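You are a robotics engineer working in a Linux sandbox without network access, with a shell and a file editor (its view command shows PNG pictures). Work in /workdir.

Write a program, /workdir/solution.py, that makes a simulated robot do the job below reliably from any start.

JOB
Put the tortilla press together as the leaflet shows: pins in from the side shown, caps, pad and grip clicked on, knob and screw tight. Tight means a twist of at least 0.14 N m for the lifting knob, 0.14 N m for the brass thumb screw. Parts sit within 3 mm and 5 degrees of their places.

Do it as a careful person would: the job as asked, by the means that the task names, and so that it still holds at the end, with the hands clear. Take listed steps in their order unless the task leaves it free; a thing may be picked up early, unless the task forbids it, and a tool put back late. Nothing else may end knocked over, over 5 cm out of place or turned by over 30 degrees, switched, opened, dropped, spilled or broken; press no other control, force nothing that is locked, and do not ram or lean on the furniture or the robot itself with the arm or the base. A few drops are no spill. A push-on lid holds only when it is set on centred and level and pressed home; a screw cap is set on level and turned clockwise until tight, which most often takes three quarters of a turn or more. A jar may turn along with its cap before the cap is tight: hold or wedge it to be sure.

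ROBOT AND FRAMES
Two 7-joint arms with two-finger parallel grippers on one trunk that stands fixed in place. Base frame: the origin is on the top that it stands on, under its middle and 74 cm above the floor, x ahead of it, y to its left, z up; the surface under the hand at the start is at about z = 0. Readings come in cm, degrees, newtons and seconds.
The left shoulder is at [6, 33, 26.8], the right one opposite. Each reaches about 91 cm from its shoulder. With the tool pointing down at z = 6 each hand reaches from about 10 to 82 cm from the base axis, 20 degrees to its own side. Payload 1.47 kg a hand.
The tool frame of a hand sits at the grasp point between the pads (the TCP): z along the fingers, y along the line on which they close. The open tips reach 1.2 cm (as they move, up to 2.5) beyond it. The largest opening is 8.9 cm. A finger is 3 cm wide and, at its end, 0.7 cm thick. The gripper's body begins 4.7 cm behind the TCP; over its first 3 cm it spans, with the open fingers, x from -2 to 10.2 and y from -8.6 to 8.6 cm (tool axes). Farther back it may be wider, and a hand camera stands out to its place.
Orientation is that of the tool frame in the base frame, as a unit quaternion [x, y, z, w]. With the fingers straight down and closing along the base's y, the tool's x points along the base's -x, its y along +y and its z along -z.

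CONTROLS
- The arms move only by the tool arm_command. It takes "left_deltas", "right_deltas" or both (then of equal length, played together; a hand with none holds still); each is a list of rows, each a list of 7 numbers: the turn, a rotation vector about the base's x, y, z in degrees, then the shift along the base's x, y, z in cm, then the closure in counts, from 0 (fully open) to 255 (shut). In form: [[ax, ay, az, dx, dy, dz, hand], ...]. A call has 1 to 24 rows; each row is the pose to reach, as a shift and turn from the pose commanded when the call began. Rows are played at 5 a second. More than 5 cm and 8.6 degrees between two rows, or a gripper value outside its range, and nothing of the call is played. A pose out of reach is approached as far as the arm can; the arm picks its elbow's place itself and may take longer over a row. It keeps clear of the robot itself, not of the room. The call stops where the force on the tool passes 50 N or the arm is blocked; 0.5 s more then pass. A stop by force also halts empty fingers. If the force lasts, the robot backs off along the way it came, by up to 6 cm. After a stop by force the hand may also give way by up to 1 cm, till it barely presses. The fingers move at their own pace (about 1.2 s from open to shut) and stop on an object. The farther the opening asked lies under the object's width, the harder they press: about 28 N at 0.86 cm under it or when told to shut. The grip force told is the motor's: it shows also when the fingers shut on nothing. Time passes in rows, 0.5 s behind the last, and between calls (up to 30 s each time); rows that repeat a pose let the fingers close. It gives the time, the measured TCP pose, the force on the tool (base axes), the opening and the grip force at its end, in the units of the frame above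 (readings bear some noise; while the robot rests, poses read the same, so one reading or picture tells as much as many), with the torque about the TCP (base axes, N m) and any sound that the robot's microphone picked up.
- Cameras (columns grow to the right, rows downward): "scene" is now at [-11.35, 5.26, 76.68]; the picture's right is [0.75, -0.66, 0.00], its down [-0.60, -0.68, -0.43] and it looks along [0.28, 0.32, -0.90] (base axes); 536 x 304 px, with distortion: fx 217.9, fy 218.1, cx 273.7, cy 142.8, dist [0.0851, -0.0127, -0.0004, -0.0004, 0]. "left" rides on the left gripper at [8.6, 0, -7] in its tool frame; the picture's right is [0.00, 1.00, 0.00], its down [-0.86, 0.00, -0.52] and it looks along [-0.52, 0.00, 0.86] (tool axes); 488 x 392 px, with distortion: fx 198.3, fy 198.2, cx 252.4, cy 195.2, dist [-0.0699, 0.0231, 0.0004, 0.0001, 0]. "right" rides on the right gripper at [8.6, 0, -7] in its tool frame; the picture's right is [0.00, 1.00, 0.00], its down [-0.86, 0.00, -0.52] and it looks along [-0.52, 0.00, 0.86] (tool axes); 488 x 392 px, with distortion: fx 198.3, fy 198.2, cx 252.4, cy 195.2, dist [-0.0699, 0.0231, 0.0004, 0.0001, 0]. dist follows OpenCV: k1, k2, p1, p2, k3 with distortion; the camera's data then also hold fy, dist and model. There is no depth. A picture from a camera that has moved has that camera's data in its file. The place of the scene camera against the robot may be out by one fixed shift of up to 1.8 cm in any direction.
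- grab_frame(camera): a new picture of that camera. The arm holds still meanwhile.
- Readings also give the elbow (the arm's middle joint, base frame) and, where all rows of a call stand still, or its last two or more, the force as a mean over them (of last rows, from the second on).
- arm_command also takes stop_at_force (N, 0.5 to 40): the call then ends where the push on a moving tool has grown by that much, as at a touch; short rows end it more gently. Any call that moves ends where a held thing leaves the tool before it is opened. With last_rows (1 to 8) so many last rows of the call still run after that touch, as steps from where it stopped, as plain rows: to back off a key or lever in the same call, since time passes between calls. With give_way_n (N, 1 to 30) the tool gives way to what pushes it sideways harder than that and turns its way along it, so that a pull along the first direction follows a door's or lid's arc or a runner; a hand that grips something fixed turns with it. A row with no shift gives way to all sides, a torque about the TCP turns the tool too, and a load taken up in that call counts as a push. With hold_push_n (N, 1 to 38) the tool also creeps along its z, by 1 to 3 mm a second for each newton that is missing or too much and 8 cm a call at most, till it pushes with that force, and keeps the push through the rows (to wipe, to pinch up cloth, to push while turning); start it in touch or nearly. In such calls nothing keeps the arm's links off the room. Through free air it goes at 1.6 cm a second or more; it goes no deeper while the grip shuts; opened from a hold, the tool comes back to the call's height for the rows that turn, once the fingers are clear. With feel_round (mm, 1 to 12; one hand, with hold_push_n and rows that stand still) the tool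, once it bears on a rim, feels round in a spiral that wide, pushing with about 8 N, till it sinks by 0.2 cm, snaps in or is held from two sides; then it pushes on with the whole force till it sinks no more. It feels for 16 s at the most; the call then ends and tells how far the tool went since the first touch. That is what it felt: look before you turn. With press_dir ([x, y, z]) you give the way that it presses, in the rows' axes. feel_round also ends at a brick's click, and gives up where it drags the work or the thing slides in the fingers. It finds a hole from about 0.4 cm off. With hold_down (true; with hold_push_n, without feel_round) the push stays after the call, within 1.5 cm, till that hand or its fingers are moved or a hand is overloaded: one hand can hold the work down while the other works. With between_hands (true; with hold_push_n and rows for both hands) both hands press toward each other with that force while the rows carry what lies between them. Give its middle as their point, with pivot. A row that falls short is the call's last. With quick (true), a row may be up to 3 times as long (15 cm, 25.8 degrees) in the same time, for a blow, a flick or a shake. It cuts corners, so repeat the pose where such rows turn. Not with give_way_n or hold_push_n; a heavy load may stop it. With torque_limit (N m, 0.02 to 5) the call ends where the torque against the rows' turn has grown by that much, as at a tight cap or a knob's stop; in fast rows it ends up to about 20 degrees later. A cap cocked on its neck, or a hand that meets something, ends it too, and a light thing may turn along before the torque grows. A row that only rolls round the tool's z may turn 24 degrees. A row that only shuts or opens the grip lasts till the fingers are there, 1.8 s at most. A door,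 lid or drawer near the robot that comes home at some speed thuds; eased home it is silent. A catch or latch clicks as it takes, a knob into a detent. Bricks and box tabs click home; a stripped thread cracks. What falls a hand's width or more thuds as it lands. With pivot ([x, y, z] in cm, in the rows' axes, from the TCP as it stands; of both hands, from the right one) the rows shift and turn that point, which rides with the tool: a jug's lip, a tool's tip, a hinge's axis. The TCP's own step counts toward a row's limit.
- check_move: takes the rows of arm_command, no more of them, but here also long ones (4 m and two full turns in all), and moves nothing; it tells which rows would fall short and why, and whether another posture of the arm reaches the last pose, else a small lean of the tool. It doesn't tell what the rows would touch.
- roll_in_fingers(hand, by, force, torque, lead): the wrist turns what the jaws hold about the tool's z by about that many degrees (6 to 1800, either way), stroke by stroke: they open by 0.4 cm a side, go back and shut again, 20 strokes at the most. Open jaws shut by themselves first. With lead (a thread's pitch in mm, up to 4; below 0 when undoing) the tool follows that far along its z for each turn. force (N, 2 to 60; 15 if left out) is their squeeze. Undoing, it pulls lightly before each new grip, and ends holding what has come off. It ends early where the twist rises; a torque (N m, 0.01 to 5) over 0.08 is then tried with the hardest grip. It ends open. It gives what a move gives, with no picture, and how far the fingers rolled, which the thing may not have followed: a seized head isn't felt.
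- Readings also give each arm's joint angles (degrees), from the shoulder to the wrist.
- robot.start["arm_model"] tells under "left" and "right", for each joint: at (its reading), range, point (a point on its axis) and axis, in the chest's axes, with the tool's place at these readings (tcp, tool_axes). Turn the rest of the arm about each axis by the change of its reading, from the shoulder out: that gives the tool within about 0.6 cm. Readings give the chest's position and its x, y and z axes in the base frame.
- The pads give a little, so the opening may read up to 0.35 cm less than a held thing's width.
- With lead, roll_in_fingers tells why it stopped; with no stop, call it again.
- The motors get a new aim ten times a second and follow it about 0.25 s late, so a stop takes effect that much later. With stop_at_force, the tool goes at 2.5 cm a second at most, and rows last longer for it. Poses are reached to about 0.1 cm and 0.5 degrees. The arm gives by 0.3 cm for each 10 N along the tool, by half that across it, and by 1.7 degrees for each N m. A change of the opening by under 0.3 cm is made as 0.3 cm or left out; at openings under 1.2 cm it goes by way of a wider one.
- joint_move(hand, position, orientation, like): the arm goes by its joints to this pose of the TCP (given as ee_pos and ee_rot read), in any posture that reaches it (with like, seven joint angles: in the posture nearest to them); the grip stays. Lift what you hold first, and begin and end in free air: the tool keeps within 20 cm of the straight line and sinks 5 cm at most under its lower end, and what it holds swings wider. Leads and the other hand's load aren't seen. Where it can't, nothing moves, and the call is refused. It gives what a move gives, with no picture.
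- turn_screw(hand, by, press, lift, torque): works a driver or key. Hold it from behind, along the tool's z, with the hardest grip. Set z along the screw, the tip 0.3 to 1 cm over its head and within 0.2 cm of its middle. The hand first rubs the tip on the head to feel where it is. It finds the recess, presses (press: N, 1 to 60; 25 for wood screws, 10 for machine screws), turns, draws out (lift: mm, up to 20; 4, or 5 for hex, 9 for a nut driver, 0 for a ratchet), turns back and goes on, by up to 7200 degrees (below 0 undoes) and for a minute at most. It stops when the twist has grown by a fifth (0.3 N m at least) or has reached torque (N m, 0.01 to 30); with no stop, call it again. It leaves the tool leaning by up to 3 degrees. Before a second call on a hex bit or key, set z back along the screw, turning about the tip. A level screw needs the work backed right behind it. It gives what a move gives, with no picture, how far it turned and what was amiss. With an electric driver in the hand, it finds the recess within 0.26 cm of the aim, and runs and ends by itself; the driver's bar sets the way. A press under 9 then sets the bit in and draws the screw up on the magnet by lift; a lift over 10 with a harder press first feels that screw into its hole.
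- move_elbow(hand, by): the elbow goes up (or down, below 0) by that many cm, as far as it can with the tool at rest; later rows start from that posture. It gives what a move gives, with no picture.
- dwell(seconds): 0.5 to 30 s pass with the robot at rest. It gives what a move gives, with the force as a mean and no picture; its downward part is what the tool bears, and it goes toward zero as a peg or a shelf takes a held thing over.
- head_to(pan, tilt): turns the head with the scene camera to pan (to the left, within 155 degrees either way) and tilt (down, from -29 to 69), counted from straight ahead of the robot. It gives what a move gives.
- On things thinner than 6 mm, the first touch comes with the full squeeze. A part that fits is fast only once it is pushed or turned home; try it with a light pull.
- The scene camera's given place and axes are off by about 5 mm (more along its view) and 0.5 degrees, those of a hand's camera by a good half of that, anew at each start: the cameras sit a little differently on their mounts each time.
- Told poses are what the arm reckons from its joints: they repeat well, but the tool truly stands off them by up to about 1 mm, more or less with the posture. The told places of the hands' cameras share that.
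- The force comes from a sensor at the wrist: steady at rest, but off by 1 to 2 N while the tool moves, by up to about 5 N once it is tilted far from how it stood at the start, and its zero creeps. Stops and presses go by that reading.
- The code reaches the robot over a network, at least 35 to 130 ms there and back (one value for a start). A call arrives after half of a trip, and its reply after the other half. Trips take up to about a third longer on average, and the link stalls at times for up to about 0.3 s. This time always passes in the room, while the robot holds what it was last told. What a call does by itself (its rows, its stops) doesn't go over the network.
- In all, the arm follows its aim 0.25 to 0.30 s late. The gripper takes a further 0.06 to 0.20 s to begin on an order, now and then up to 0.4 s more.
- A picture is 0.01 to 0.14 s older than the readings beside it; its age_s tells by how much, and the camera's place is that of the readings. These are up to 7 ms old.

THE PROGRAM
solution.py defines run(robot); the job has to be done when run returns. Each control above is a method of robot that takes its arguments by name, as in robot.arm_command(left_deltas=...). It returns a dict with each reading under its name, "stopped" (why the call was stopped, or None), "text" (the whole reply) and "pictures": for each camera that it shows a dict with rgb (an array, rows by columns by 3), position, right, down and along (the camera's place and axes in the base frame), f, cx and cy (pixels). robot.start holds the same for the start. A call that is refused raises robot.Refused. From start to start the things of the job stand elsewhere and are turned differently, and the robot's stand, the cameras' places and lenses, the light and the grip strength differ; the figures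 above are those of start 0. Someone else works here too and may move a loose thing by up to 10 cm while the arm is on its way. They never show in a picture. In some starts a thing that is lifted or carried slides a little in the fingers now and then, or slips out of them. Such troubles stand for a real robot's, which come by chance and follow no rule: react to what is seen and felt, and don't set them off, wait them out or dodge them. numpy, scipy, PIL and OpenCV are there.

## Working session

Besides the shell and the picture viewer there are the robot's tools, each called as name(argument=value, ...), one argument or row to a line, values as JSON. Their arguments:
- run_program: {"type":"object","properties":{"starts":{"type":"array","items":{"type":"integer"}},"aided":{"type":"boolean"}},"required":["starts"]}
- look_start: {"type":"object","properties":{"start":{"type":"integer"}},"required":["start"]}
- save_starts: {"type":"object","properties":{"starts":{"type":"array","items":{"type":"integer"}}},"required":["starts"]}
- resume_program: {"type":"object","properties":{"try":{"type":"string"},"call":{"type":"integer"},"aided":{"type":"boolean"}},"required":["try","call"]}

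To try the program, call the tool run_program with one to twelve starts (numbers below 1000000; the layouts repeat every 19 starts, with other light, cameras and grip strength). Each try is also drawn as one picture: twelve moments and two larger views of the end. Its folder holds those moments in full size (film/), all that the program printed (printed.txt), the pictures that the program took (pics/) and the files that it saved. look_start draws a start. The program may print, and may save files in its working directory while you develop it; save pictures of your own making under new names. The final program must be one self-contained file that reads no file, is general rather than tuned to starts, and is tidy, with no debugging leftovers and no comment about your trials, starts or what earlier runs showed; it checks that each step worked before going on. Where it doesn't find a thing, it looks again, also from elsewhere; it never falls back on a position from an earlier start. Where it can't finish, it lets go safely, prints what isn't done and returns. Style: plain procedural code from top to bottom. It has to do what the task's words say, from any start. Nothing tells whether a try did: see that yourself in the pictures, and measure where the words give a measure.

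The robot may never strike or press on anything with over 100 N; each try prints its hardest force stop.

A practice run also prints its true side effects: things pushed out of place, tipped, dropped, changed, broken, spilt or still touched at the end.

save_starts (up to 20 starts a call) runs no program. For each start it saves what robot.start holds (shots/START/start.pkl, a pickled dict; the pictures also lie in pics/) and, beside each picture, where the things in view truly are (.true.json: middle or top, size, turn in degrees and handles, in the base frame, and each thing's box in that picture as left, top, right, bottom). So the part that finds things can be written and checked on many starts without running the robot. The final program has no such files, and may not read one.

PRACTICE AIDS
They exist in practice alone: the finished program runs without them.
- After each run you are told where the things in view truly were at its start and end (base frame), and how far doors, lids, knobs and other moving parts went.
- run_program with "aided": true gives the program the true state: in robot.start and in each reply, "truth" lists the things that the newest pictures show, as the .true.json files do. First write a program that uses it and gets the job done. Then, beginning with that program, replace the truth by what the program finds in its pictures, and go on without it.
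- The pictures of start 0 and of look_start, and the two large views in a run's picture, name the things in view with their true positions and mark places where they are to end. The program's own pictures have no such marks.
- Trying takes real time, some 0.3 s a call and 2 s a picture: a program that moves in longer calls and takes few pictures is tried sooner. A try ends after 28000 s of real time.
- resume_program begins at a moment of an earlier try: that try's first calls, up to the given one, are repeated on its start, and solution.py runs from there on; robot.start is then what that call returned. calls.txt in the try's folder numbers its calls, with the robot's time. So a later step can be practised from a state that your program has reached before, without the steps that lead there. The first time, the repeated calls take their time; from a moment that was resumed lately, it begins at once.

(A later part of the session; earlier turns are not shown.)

```bash
cd /workdir && sed -n 1,560p solution.py
```

```text
"""Assembles the tortilla press in the order of its leaflet. Lengths are in cm, angles in degrees."""
import itertools

import cv2
import numpy as np
from scipy.spatial.transform import Rotation

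X, Y, Z = np.eye(3)
inverse = np.linalg.inv


# ---------------------------------------------------------------- geometry

def unit(v):
    v = np.asarray(v, float)
    return v / (np.linalg.norm(v, axis=-1, keepdims=True) + 1e-12)


def turn(axis, degrees):
    return Rotation.from_rotvec(unit(axis) * np.radians(degrees)).as_matrix()


def frame(position=(0, 0, 0), axes=np.eye(3)):
    T = np.eye(4)
    T[:3, :3], T[:3, 3] = axes, position
    return T


def flat(x, y, yaw, z=0.0):
    return frame((x, y, z), turn(Z, yaw))


def shifted(T, vector):
    return frame(vector) @ T


def at(T, points):
    return np.asarray(points, float) @ T[:3, :3].T + T[:3, 3]


def nudge(step):
    """The frame of a small shift (cm) and turn (radians)."""
    return frame(step[:3], Rotation.from_rotvec(step[3:]).as_matrix())


def heading(v):
    return float(np.degrees(np.arctan2(v[1], v[0])))


def wrap(degrees):
    return (degrees + 180.0) % 360.0 - 180.0


def angle(a, b):
    return float(np.degrees(np.arccos(np.clip(unit(a) @ unit(b), -1, 1))))


def rotation_between(A, B):
    return np.degrees(Rotation.from_matrix(B[:3, :3] @ A[:3, :3].T).as_rotvec())


def axes_about(z, x=None):
    """Axes with the given z, and x as near to the given one as it can be."""
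    z = unit(z)
    x = np.eye(3)[np.argmin(abs(z))] if x is None else np.asarray(x, float)
    x = unit(x - z * (x @ z))
    return np.column_stack([x, np.cross(z, x), z])


# ---------------------------------------------------------------- shapes
# A part is a list of convex pieces. Each has sharp edges (points with their directions), planes that
# bound it, for hiding what lies behind, and, if it is round, the data for its outline.

SPACING = 0.2


def line(a, b):
    a, b = np.array(a, float), np.array(b, float)
    n = max(2, int(np.linalg.norm(b - a) / SPACING + 0.37))
    return {"points": a + np.outer((np.arange(n) + 0.5) / n, b - a), "along": np.tile(unit(b - a), (n, 1))}


def ring(centre, normal, radius, first=0.0, last=360.0):
    u, v, _ = axes_about(normal).T
    n = int(np.clip(np.radians(last - first) * radius / SPACING + 0.37, 14, 150))
    t = np.radians(first + (last - first) * (np.arange(n) + 0.5) / n)[:, None]
    return {"points": np.array(centre, float) + radius * (np.cos(t) * u + np.sin(t) * v),
            "along": np.cos(t) * v - np.sin(t) * u}


def joined(edges, **more):
    return {"points": np.vstack([np.zeros((0, 3))] + [e["points"] for e in edges]),
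            "along": np.vstack([np.zeros((0, 3))] + [e["along"] for e in edges]), **more}


def prism(section, x0, x1, edges=True):
    """A convex anticlockwise section in y and z, drawn out along x."""
    lines, planes = [], [[1, 0, 0, x1], [-1, 0, 0, -x0]]
    for a, b in zip(section, section[1:] + section[:1]):
        normal = unit([0, b[1] - a[1], a[0] - b[0]])
        planes.append([*normal, normal[1:] @ a])
        lines += [line((x0, *a), (x1, *a)), line((x0, *a), (x0, *b)), line((x1, *a), (x1, *b))]
    corners = np.array([(x, *corner) for corner in section for x in (x0, x1)], float)
    return joined(lines if edges else [], planes=np.array(planes, float), corners=corners)


def block(x0, x1, y0, y1, z0, z1, edges=True):
    return prism([(y0, z0), (y1, z0), (y1, z1), (y0, z1)], min(x0, x1), max(x0, x1), edges)


def rod(a, b, ra, rb=None, ends=(True, True)):
    a, b, rb = np.array(a, float), np.array(b, float), ra if rb is None else rb
    u, v, w = axes_about(b - a).T
    sides = 32 if ra > 3 else 16
    t = np.linspace(0, 2 * np.pi, sides, endpoint=False)[:, None]
    out = np.cos(t) * u + np.sin(t) * v
    normals = unit(out + w * (ra - rb) / np.linalg.norm(b - a))
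    planes = np.c_[normals, np.sum(normals * (a + out * ra * np.cos(np.pi / sides)), axis=1)]
    planes = np.vstack([planes, [*w, w @ b], [*-w, -w @ a]])
    rims = [ring(c, w, r) for c, r, wanted in zip((a, b), (ra, rb), ends) if wanted]
    return joined(rims, planes=planes, corners=np.vstack([a + ra * out, b + rb * out]), round=(a, b, ra, rb))


def upright(x, y, z0, z1, r0, r1=None, ends=(True, True)):
    return rod((x, y, z0), (x, y, z1), r0, r1, ends)


def placed(part, T):
    """A part's pieces in those axes in which its frame is T."""
    pieces = []
    for piece in part:
        pieces.append({"points": at(T, piece["points"]), "along": piece["along"] @ T[:3, :3].T})
        if "planes" in piece:
            normals = piece["planes"][:, :3] @ T[:3, :3].T
            pieces[-1].update(planes=np.c_[normals, piece["planes"][:, 3] + normals @ T[:3, 3]], corners=at(T, piece["corners"]))
        if "round" in piece:
            pieces[-1]["round"] = (*at(T, piece["round"][:2]), *piece["round"][2:])
    return pieces


def edges_from(part, eye):
    """The sharp edges of a part, and the outlines of its round pieces as seen from the eye."""
    edges = list(part)
    for piece in part:
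        if "round" in piece:
            a, b, ra, rb = piece["round"]
            u, v, w = axes_about(b - a, eye - a).T
            lean = (ra - rb) / np.linalg.norm(b - a)
            c = np.clip((ra - lean * (eye - a) @ w) / max((eye - a) @ u, 1e-6), -1, 1)
            for side in (-1, 1):
                out = c * u + side * np.sqrt(1 - c * c) * v
                edges.append(line(a + ra * out, b + rb * out))
    edges = joined(edges)
    return edges["points"], edges["along"]


def hidden_by(part, eye, points):
    hidden = np.zeros(len(points), bool)
    for piece in part:
        if "planes" in piece:
            normals, limits = piece["planes"][:, :3], piece["planes"][:, 3] - 0.025
            rate = (eye - points) @ normals.T
            cut = (limits - points @ normals.T) / np.where(abs(rate) < 1e-9, 1e-9, rate)
            enter = np.where(rate <= -1e-9, cut, 0).max(axis=1)
            leave = np.where(rate > -1e-9, cut, 1).min(axis=1)
            hidden |= np.maximum(enter, 0) < leave
    return hidden


# ---------------------------------------------------------------- the parts
# The press has its origin under the middle of the base; y points to the plate's hinge, x to the liner's tab.
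# Round parts have their origin at the end that goes on first, and z pointing away from it.

HINGE_Y, HINGE_Z, LUG_X = 9.6, 3.6, 2.9
BOARD_TOP = 0.8
OPEN_GAP = 8.9


def base_shape():
    part = [upright(0, 0, 0.5, 2.15, 7.8, ends=(True, False)), ring((0, 0, 2.56), Z, 7.8, 14, 346),
            ring((0, 0, 2.56), Z, 7.13, 14, 346)]
    for end in (-1, 1):
        top, half = (3.33, LUG_X) if end > 0 else (3.44, 2.73)
        part += [block(-LUG_X, LUG_X, *sorted((end * 7.0, end * 11.4)), 0.5, 2.4, edges=False),
                 block(-LUG_X, LUG_X, *sorted((end * 10.85, end * 11.4)), 2.3, 3.33, edges=False),
                 line((-half, end * 11.4, top), (half, end * 11.4, top)),
                 line((-half, end * 10.85, top), (half, end * 10.85, top)),
                 line((-LUG_X, end * 11.4, 0.5), (LUG_X, end * 11.4, 0.5))]
        for side in (-1, 1):
            inner, outer, y = side * 1.89, side * 2.89, end * HINGE_Y
            part += [line((side * half, end * 11.4, top), (side * half, end * 10.85, top)),
                     line((outer, end * 11.4, 0.5), (outer, end * 11.4, 3.33)),
                     line((outer, end * 7.3, 0.5), (outer, end * 11.4, 0.5)),
                     line((outer, end * 7.3, 2.4), (outer, end * 8.4, 2.4)),
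                     line((outer, end * 8.4, 2.4), (inner, end * 8.4, 2.4)),
                     rod((inner, y, HINGE_Z), (outer, y, HINGE_Z), 1.18, ends=(False, False)),
                     block(inner, outer, y - 1.18, y + 1.18, 2.3, HINGE_Z, edges=False)]
            for x in (inner, outer):
                part += [ring((x, y, HINGE_Z), X, 1.18, 0, 180), ring((x, y, HINGE_Z), X, 0.44),
                         line((x, end * 8.42, 2.4), (x, end * 8.42, HINGE_Z))]
    return part


def board_shape():
    part = [block(-10.5, 10.5, -14, 14, 0, BOARD_TOP), block(-8.4, -6.7, 6.2, 7.2, BOARD_TOP, 5.2, edges=False),
            upright(6.4, 10.8, BOARD_TOP, 2.05, 0.9, ends=(False, True))]
    part += [block(x - 0.3, x + 0.3, y - 0.7, y + 0.7, BOARD_TOP, 2.1, edges=False) for x in (-0.55, 3.8) for y in (-11.42, -6.42)]
    part += [block(8.5, 8.95, y - 0.1, y + 0.1, BOARD_TOP, 1.8, edges=False) for y in (-12.42, -10.42, -7.42, -5.42)]
    return part + [block(x - 0.1, x + 0.1, y - 0.3, y + 0.3, BOARD_TOP, 1.8, edges=False) for x in (-2.15, 0.45) for y in (3.1, 8.4)]


def barrel(y, z):
    return [rod((-1.8, y, z), (1.8, y, z), 1.19), ring((-1.8, y, z), X, 0.43), ring((1.8, y, z), X, 0.43)]


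def bore(z, radius):
    return ring((0, 0, z), Z, radius)


SHAPES = {
    "base": base_shape(),
    "liner": [upright(0, 0, 0, 0.35, 7.0, ends=(False, False)), ring((0, 0, 0.35), Z, 7.0, 13.5, 346.5),
              line((6.85, 1.6, 0.35), (8.6, 1.6, 0.35)), line((6.85, -1.6, 0.35), (8.6, -1.6, 0.35)),
              block(8.62, 9.98, -1.6, 1.6, 0, 2.4)],
    "plate": [upright(0, 0, 0, 0.58, 7.8, ends=(False, True)), block(-0.55, 0.55, -5.45, 7.4, 0.55, 2.07),
              upright(0, 0, 0.58, 2.16, 1.2), upright(0, 0, 2.16, 3.05, 0.37),
              upright(-5, -2.2, 0.58, 1.12, 0.79), upright(-5, -2.2, 1.12, 2.26, 0.24),
              upright(5, -2.2, 0.58, 1.85, 0.9), ring((5, -2.2, 1.85), Z, 0.3),
              block(-1.8, 1.8, 7.0, 9.2, 0.2, 1.28)] + barrel(HINGE_Y, 1.1),
    "lever": [prism([(2.37, 2.62), (12.5, 2.62), (12.5, 3.87), (1.13, 3.87)], -0.68, 0.68),
              prism([(-0.45, 0.8), (1.03, 0.8), (2.37, 2.62), (1.13, 3.87)], -0.68, 0.68),
              rod((0, 12.5, 3.25), (0, 19.36, 3.25), 0.59, ends=(False, False)),
              rod((0, 19.36, 3.25), (0, 19.65, 3.25), 0.59, 0.4, ends=(False, True))] + barrel(0, 0),
    "pin": [upright(0, 0, 0, 0.35, 0.14, 0.28, ends=(True, False)), upright(0, 0, 0.35, 7.3, 0.28, ends=(False, False)),
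            upright(0, 0, 7.3, 9.1, 0.78)],
    "cap": [upright(0, 0, 0, 1.78, 0.79), bore(0, 0.36)],
    "grip": [upright(0, 0, 0, 7.5, 1.09), upright(0, 0, 7.5, 7.8, 1.09, 0.82, ends=(False, True)), bore(0, 0.73)],
    "pad": [upright(0, 0, 0, 1.27, 1.2), upright(0, 0, 1.27, 1.4, 1.2, 1.05, ends=(False, False)), bore(0, 0.45)],
    "knob": [upright(0, 0, 0, 1.6, 0.78), upright(0, 0, 1.6, 2.6, 1.39),
             upright(0, 0, 2.6, 2.9, 1.39, 1.1, ends=(False, True)), bore(0, 0.3)],
    "screw": [upright(0, 0, 0, 1.0, 0.27), upright(0, 0, 1.0, 1.5, 0.6), upright(0, 0, 1.5, 2.62, 1.25)],
    "board": board_shape(),
}
PLAIN = {**SHAPES, "pin": [upright(0, 0, 7.3, 9.1, 0.62)]}   # what shows its own colour: the rest of a pin mirrors the table
CORNERS = {kind: np.vstack([piece["corners"] for piece in part if "corners" in piece]) for kind, part in SHAPES.items()}
MIDDLE = {kind: (points.min(axis=0) + points.max(axis=0)) / 2 for kind, points in CORNERS.items()}
COLOUR = {"base": "red", "board": "brown", "liner": "white", "plate": "metal", "lever": "metal", "pin": "metal",
          "cap": "blue", "grip": "dark", "pad": "white", "knob": "dark", "screw": "gold"}
BULK = {**MIDDLE, "knob": 2.0 * Z, "screw": 1.95 * Z}   # the middle of what shows most
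FACE = {"cap": 0.6, "pad": 0.8}   # the radius at which an end face shows round the hole
END_FOR_END = frame(Z * 7.8, turn(X, 180))   # the black grip looks much the same either way round
# The tilts of the axis at which a round part can lie at rest, and some at which it may lean on something.
RESTS = {"pin": (85.5,), "cap": (90, 0, 180), "grip": (90,), "pad": (0, 180, 90), "knob": (0, 180, 90, 69),
         "screw": (0, 180, 90, 57)}
LEANS = {"pin": (68, 103), "grip": (68, 112), "knob": (160,), "screw": (160,)}

# Each part's place in the press: the part that bears it, and its frame there.
SEATS = {
    "liner": ("base", frame((0, 0, 2.2))),
    "plate": ("base", frame((0, 0, 2.55))),
    "back pin": ("base", frame((4.3, HINGE_Y, HINGE_Z), axes_about(-X, Z))),
    "back cap": ("base", frame((3.05, HINGE_Y, HINGE_Z), axes_about(X, Z))),
    "pad": ("plate", frame((0, 0, 2.16))),
    "knob": ("plate", frame((-5, -2.2, 1.12))),
    "screw": ("plate", frame((5, -2.2, 0.85))),
    "lever": ("base", frame((0, -HINGE_Y, HINGE_Z))),
    "front pin": ("base", frame((4.3, -HINGE_Y, HINGE_Z), axes_about(-X, Z))),
    "front cap": ("base", frame((3.05, -HINGE_Y, HINGE_Z), axes_about(X, Z))),
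    "grip": ("lever", frame((0, 12.45, 3.25), axes_about(Y, Z))),
}
# The cradles of the parts board.
CRADLES = {
    "lever": frame((-7.55, -10.5, 2.0)),
    "grip": frame((-0.85, 1.8, 1.9), axes_about(Y, Z)),
    "back pin": frame((6.35, -6.42, 2.1), axes_about(-X, Z)),
    "front pin": frame((6.35, -11.42, 2.1), axes_about(-X, Z)),
    "back cap": frame((7.95, -6.42, 1.6), axes_about(X, Z)),
    "front cap": frame((7.95, -11.42, 1.6), axes_about(X, Z)),
}


def kind_of(name):
    return name.split()[-1]


def shape_of(name):
    return SHAPES[kind_of(name)]


def middle_of(name, T):
    return at(T, MIDDLE[kind_of(name)])


def resting(name, middle, yaw, tilt=0.0, floor=0.0):
    """The frame of a part that lies on a floor with its middle over a point."""
    kind = kind_of(name)
    R = turn(Z, yaw) @ turn(Y, tilt) @ turn(X, -11.2 if kind == "lever" else 0)
    lowest = 0.0 if kind == "base" else (CORNERS[kind] @ R[2]).min()
    return frame((*(np.asarray(middle)[:2] - (R @ MIDDLE[kind])[:2]), floor - lowest), R)


def rest_of(name, T):
    return min(RESTS.get(kind_of(name), (0,)), key=lambda tilt: abs(tilt - angle(T[:3, 2], Z)))


def tip_reach(opening):
    """How far the finger tips reach beyond the tool's origin."""
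    return np.sqrt(5.5 ** 2 - (3.55 - (OPEN_GAP - opening) / 2) ** 2) - 3.0


def finger_shapes(opening):
    """The pads, with their edges, and the rest of the gripper as far as it hides things."""
    tip, part = tip_reach(opening), []
    for side in (-1, 1):
        y = side * opening / 2
        part += [block(-1.5, 1.5, *sorted((y, y + side * 0.72)), tip - 3.7, tip),
                 block(-1.2, 1.2, *sorted((y + side * 0.3, y + side * 1.4)), tip - 5.0, tip - 1.6, edges=False),
                 block(-1.8, 1.8, *sorted((y + side * 0.1, y + side * 2.2)), -5.0, tip - 3.4, edges=False),
                 block(-1.8, 1.8, *sorted((y + side * 0.5, y + side * 5.0)), -7.0, -2.9, edges=False)]
    return part + [block(-2.3, 2.3, -5.5, 5.5, -8, -4.5, edges=False)]


# ---------------------------------------------------------------- cameras

MOUNT = {}   # each hand camera's frame in its tool's axes


def make_view(picture, camera, tool_frame, opening, robot_parts, loads):
    told = Rotation.from_matrix(np.column_stack([picture["right"], picture["down"], picture["along"]])).as_matrix()
    MOUNT.setdefault(camera, inverse(tool_frame) @ frame(picture["position"], told))
    return {"camera": camera, "tool": tool_frame, "gap": opening, "hand": (finger_shapes(opening), tool_frame),
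            "rgb": picture["rgb"], "soft": cv2.GaussianBlur(picture["rgb"].astype(np.float32), (0, 0), 0.7),
            "focal": np.array([picture["f"], picture.get("fy", picture["f"])]),
            "centre": np.array([picture["cx"], picture["cy"]]),
            "dist": np.array(picture.get("dist", np.zeros(5)), float), "robot": robot_parts, "loads": loads}


def eye_of(view):
    return view["tool"] @ MOUNT[view["camera"]]


def pixels(view, local):
    """Where points that are given in the camera's axes show in its picture."""
    k1, k2, p1, p2, k3 = view["dist"]
    depth = np.maximum(local[..., 2], 0.05)
    x, y = np.clip(local[..., 0] / depth, -2, 2), np.clip(local[..., 1] / depth, -2, 2)
    r = x * x + y * y
    radial = 1 + r * (k1 + r * (k2 + r * k3))
    bent = np.stack([x * radial + 2 * p1 * x * y + p2 * (r + 2 * x * x),
                     y * radial + 2 * p2 * x * y + p1 * (r + 2 * y * y)], axis=-1)
    return view["centre"] + view["focal"] * bent


def project(view, points):
    return pixels(view, at(inverse(eye_of(view)), points))


def sample(image, uv):
    uv = np.asarray(uv, np.float32)
    rows = uv.reshape(-1, uv.shape[-2], 2)
    values = cv2.remap(image, rows, None, cv2.INTER_LINEAR, borderMode=cv2.BORDER_REPLICATE)
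    return values.reshape(uv.shape[:-1] + image.shape[2:])


def in_picture(view, uv, margin=3):
    height, width = view["rgb"].shape[:2]
    return (uv[..., 0] > margin) & (uv[..., 0] < width - 1 - margin) & (uv[..., 1] > margin) & (uv[..., 1] < height - 1 - margin)


def edge_offsets(view, uv, normals, reach):
    """Offset along each normal to the likeliest colour edge within reach (pixels), and that edge's strength."""
    steps = np.arange(-reach - 1.5, reach + 1.51, 0.5)
    across = uv[:, None] + steps[:, None] * normals[:, None]
    along = (normals[:, ::-1] * [1, -1])[:, None]
    profile = sum(sample(view["soft"], across + k * along) for k in (-1.0, 0.0, 1.0)) / 3
    level = (profile[:, 2:] + profile[:, :-2]).mean(axis=2) / 2
    slope = np.linalg.norm(profile[:, 2:] - profile[:, :-2], axis=2) / np.sqrt(level + 25) * 10
    before, middle, after = slope[:, :-2], slope[:, 1:-1], slope[:, 2:]
    where = steps[2:-2] + 0.25 * (after - before) / np.maximum(2 * middle - before - after, 1e-6)
    worth = np.minimum(middle, 30) * np.exp(-1.5 * (where / (reach + 0.5)) ** 2) * ((middle >= before) & (middle > after))
    rows, best = np.arange(len(uv)), worth.argmax(axis=1)
    found = worth[rows, best] > 0
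    return np.where(found, where[rows, best], 0.0), np.where(found, middle[rows, best], 0.0)


# ---------------------------------------------------------------- fitting shapes to pictures

# How freely a fit may shift (cm) and turn (radians) a part, along and about the axes of its pivot.
ON_FLOOR = np.array([1.0, 1.0, 0.03, 0.003, 0.003, 0.2])
ANYHOW = np.array([1.0, 1.0, 0.6, 0.2, 0.2, 0.2])
AS_TAKEN = np.array([0.1, 0.03, 0.005, 0.001, 0.001, 0.005])
SLID = np.array([0.05, 0.03, 0.3, 0.001, 0.004, 0.005])
IN_PLACE = np.array([0.4, 0.4, 0.08, 0.003, 0.003, 0.015])
ON_AXIS = np.array([0.08, 0.08, 0.4, 0.02, 0.02, 0.001])
HINGED = np.array([0.12, 0.12, 0.06, 0.005, 0.005, 0.03])
# How far (pixels) the rounds of a fit look for edges.
WIDE, NARROW = (8, 6, 4, 3, 2, 1.5), (4, 3, 2, 1.5)
# Fresh starts for a fit that may have caught the wrong edges.
NEARBY = [flat(*start) for start in ((0, 0, 0), (0.7, 0, 0), (-0.7, 0, 0), (0, 0.7, 0), (0, -0.7, 0), (0, 0, 4), (0, 0, -4))]


def seen_edges(view, part, T, others=()):
    """The edge points of a part at T that a view shows: in the part's axes, in pixels, and their normals there."""
    eye = eye_of(view)
    local = inverse(eye) @ T
    origin = at(inverse(T), eye[:3, 3])
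    points, along = edges_from(part, origin)
    keep = in_picture(view, pixels(view, at(local, points))) & (at(local, points)[:, 2] > 2)
    points, along = points[keep], along[keep]
    for other, place in [(part, T), view["hand"], *others]:
        keep = ~hidden_by(other, at(inverse(place), eye[:3, 3]), at(inverse(place) @ T, points))
        points, along = points[keep], along[keep]
    uv = pixels(view, at(local, points))
    direction = pixels(view, at(local, points + 0.01 * along)) - uv
    return points, uv, unit(direction)[:, ::-1] * [1, -1]


def slopes(view, local, points, uv, normals):
    """How the points move along their normals for each small shift and turn of their frame."""
    moved = [pixels(view, at(local @ nudge(step), points)) for step in np.eye(6) * 1e-4]
    return np.column_stack([np.sum((m - uv) * normals, axis=1) for m in moved]) / 1e-4


def edge_weights(offsets, strengths, reach):
    return np.clip((strengths - 2.5) / 10, 0, 1) / (1 + (offsets / (0.3 * reach)) ** 2)


def fit(part, T, views, freedom, pivot, reaches, others=(), held=False):
    """Moves a part's frame till its edges lie on those of the pictures. Gives the frame and the share that do.

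    For a held part, the frame and the pivot are given in the tool's axes."""
    total, share = np.zeros(6), 0.0
    for reach in reaches:
        H, g, met = np.diag(1 / freedom ** 2), -total / freedom ** 2, []
        for view in views:
            carrier = view["tool"] if held else np.eye(4)
            points, uv, normals = seen_edges(view, part, carrier @ T, [*others, *([] if held else view["loads"])])
            if len(points) < 6:
                continue
            offsets, strengths = edge_offsets(view, uv, normals, reach)
            J = slopes(view, inverse(eye_of(view)) @ carrier @ pivot, at(inverse(pivot) @ T, points), uv, normals)
            weights = edge_weights(offsets, strengths, reach) * 0.5
            H, g = H + J.T @ (J * weights[:, None]), g + J.T @ (weights * offsets)
            met.append((abs(offsets) < 1.1) & (strengths > 4))
        if not met:
            return T, 0.0
        step = np.linalg.solve(H, g)
        T, total, share = pivot @ nudge(step) @ inverse(pivot) @ T, total + step, float(np.concatenate(met).mean())
    return T, share


def finger_edges(opening):
    """Points and directions of those edges of the fingers that stand out against the room."""
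    tip, y, edges = tip_reach(opening) - 0.208, opening / 2 + 0.018, []
    ends = [((-1.2, y, tip + 0.096), (1.2, y, tip + 0.096)), ((-1.514, y, tip - 3.3), (-1.514, y, tip - 0.4)),
            ((1.5, y + 0.3, tip), (1.5, y + 0.6, tip)), ((1.5, y + 0.679, tip - 1.3), (1.5, y + 0.679, tip - 0.2))]
    if opening < 6:
        ends += [((1.2, y + 1.182, tip - 3.0), (1.2, y + 1.182, tip - 2.1)),
                 ((1.2, y + 0.95, tip - 1.461), (1.2, y + 1.1, tip - 1.461))]
    for mirror in ([1, 1, 1], [1, -1, 1]):
        edges += [line(np.multiply(a, mirror), np.multiply(b, mirror)) for a, b in ends]
    return joined(edges)


def fit_mount(views):
    """How a camera truly sits on its hand, from the hand's own fingers. Gives its frame and the share of edges met."""
    told = MOUNT[views[0]["camera"]]
    spread, best = np.array([0.25, 0.25, 0.3, 0.004, 0.004, 0.004]), (told, 0.0)
    for start in [np.zeros(3), *(0.3 * np.eye(3)), *(-0.3 * np.eye(3))]:
        error = np.r_[start, 0, 0, 0]
        for reach in (*WIDE, 1.5):
            H, g, met = np.diag(1 / spread ** 2), -error / spread ** 2, []
            for view in views:
                local, edges = inverse(told @ nudge(error)), finger_edges(view["gap"])
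                points = at(local, edges["points"])
                uv = pixels(view, points)
                normals = unit(pixels(view, at(local, edges["points"] + 0.01 * edges["along"])) - uv)[:, ::-1] * [1, -1]
                offsets, strengths = edge_offsets(view, uv, normals, reach)
                J, weights = -slopes(view, np.eye(4), points, uv, normals), 2 * edge_weights(offsets, strengths, reach)
                H, g = H + J.T @ (J * weights[:, None]), g + J.T @ (weights * offsets)
                met.append(np.exp(-(offsets / 0.7) ** 2) * (strengths > 4))
            error = error + np.linalg.solve(H, g)
        best = max(best, (told @ nudge(error), np.concatenate(met).mean()), key=lambda result: result[1])
    return best


# ---------------------------------------------------------------- the arms' geometry

HANDS = ("left", "right")
OTHER = {"left": "right", "right": "left"}
SHOULDER = {"left": np.array([6.0, 33.0, 26.8]), "right": np.array([6.0, -33.0, 26.8])}
LINKS = np.array([[0, 0, 0], [0, 0, 0], [0, 0, 29.3], [5.25, 0, 0], [-7.75, 0, 34.25], [0, 0, 0], [-7.6, 0, 9.7]])
JOINT_LOW = np.array([-171, -112, -171, 1, -171, -91, -171.0])
JOINT_HIGH = np.array([171, 114, 171, 178.5, 171, 174, 171.0])


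def chain(hand, joints):
    """For rows of joint angles: the tool's frames, and the place and axis of each joint."""
    side = -1.0 if hand == "left" else 1.0
    R, p, places, axes = np.tile(np.eye(3), (len(joints), 1, 1)), SHOULDER[hand], [], []
    for i, angles in enumerate(np.radians(joints).T):
        p, axis = p + R @ LINKS[i], Y if i % 2 else Z * side
        places.append(p)
        axes.append(R @ axis)
        R = R @ Rotation.from_rotvec(np.outer(angles, axis)).as_matrix()
    tools = np.tile(np.eye(4), (len(joints), 1, 1))
    tools[:, :3, :3], tools[:, :3, 3] = R * [-1, -1, 1], p + R[:, :, 2] * 15.0
    return tools, np.stack(places, axis=1), np.stack(axes, axis=1)


def postures(hand, tools):
    """Joint angles, with the elbow up, for each of some tool frames; and which of the frames they reach."""
    side = -1.0 if hand == "left" else 1.0
    wrist = tools[:, :3, 3] - tools[:, :3, 2] * 24.7 - SHOULDER[hand]
    q = np.tile([0, -10, 0, 120, 0, 70, 0.0], (len(tools), 1))
    q[:, 0] = side * np.degrees(np.arctan2(wrist[:, 1], wrist[:, 0]))
    rest = chain(hand, q)[0][:, :3, :3].transpose(0, 2, 1) @ tools[:, :3, :3]
    q[:, 6] = side * np.degrees(np.arctan2(rest[:, 1, 0] - rest[:, 0, 1], rest[:, 0, 0] + rest[:, 1, 1]))
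    for count in range(32):
        reached, places, axes = chain(hand, q)
        turns = Rotation.from_matrix(tools[:, :3, :3] @ reached[:, :3, :3].transpose(0, 2, 1)).as_rotvec()
        error = np.c_[tools[:, :3, 3] - reached[:, :3, 3], 20 * turns]
        J = np.concatenate([np.cross(axes, reached[:, None, :3, 3] - places), 20 * axes], axis=2)
        if count > 20:
            J *= ((q > JOINT_LOW) & (q < JOINT_HIGH))[:, :, None]
        solver = J @ np.linalg.inv(J.transpose(0, 2, 1) @ J + 0.3 * np.eye(6))
        step = np.degrees(solver @ error[:, :, None])
        if count < 18:
            step += (np.eye(7) - solver @ J.transpose(0, 2, 1)) @ (q * [0, 0, -0.5, 0, -0.1, 0, 0])[:, :, None]
        q = q + step[:, :, 0] / np.maximum(1, abs(step).max(axis=1) / 20)
        q[:, 6] = wrap(q[:, 6])
        q = np.clip(q, JOINT_LOW, JOINT_HIGH)
    return q, np.linalg.norm(error, axis=1) < 0.05


def pointing_down(position, yaw, lean=0.0):
    """The tool pointing down with its camera towards yaw, its tip swung away from that side by lean."""
    return frame(position, turn(Z, yaw) @ turn(Y, lean) @ np.diag([1.0, -1.0, -1.0]))


def robot_shapes(joints, viewer):
    """The trunk and the arms, roughly, as they may show in the picture of one hand's camera."""
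    part = [upright(0, 0, 0, 8, 5.8), rod((0, 0, 8), (-3, 0, 25), 4.5), rod((-3, 0, 25), (-6, 0, 45), 4.5)]
    for hand in HANDS:
        tools, places, _ = chain(hand, np.array([joints[hand]], float))
        foot, links = SHOULDER[hand] * [1, 1, 0], places[0]
        bones = [(foot, links[1], 5.6), (links[1], links[2], 8), (links[3], links[4], 6.5)]
        if hand != viewer:
            bones.append((links[5], tools[0, :3, 3], 11))
        part.append(upright(foot[0], foot[1], 0, 1.5, 6.8))
        part += [rod(a + (b - a) * k / 4, a + (b - a) * (k + 1) / 4, r) for a, b, r in bones for k in range(4)]
    return part


# ---------------------------------------------------------------- finding parts by their colours

CELL = 0.25
CORNER = np.array([-15.0, -60.0])
GRID = np.stack(np.meshgrid(np.arange(380), np.arange(680), indexing="ij"), axis=-1) * CELL + CORNER
WOOD = {}
```

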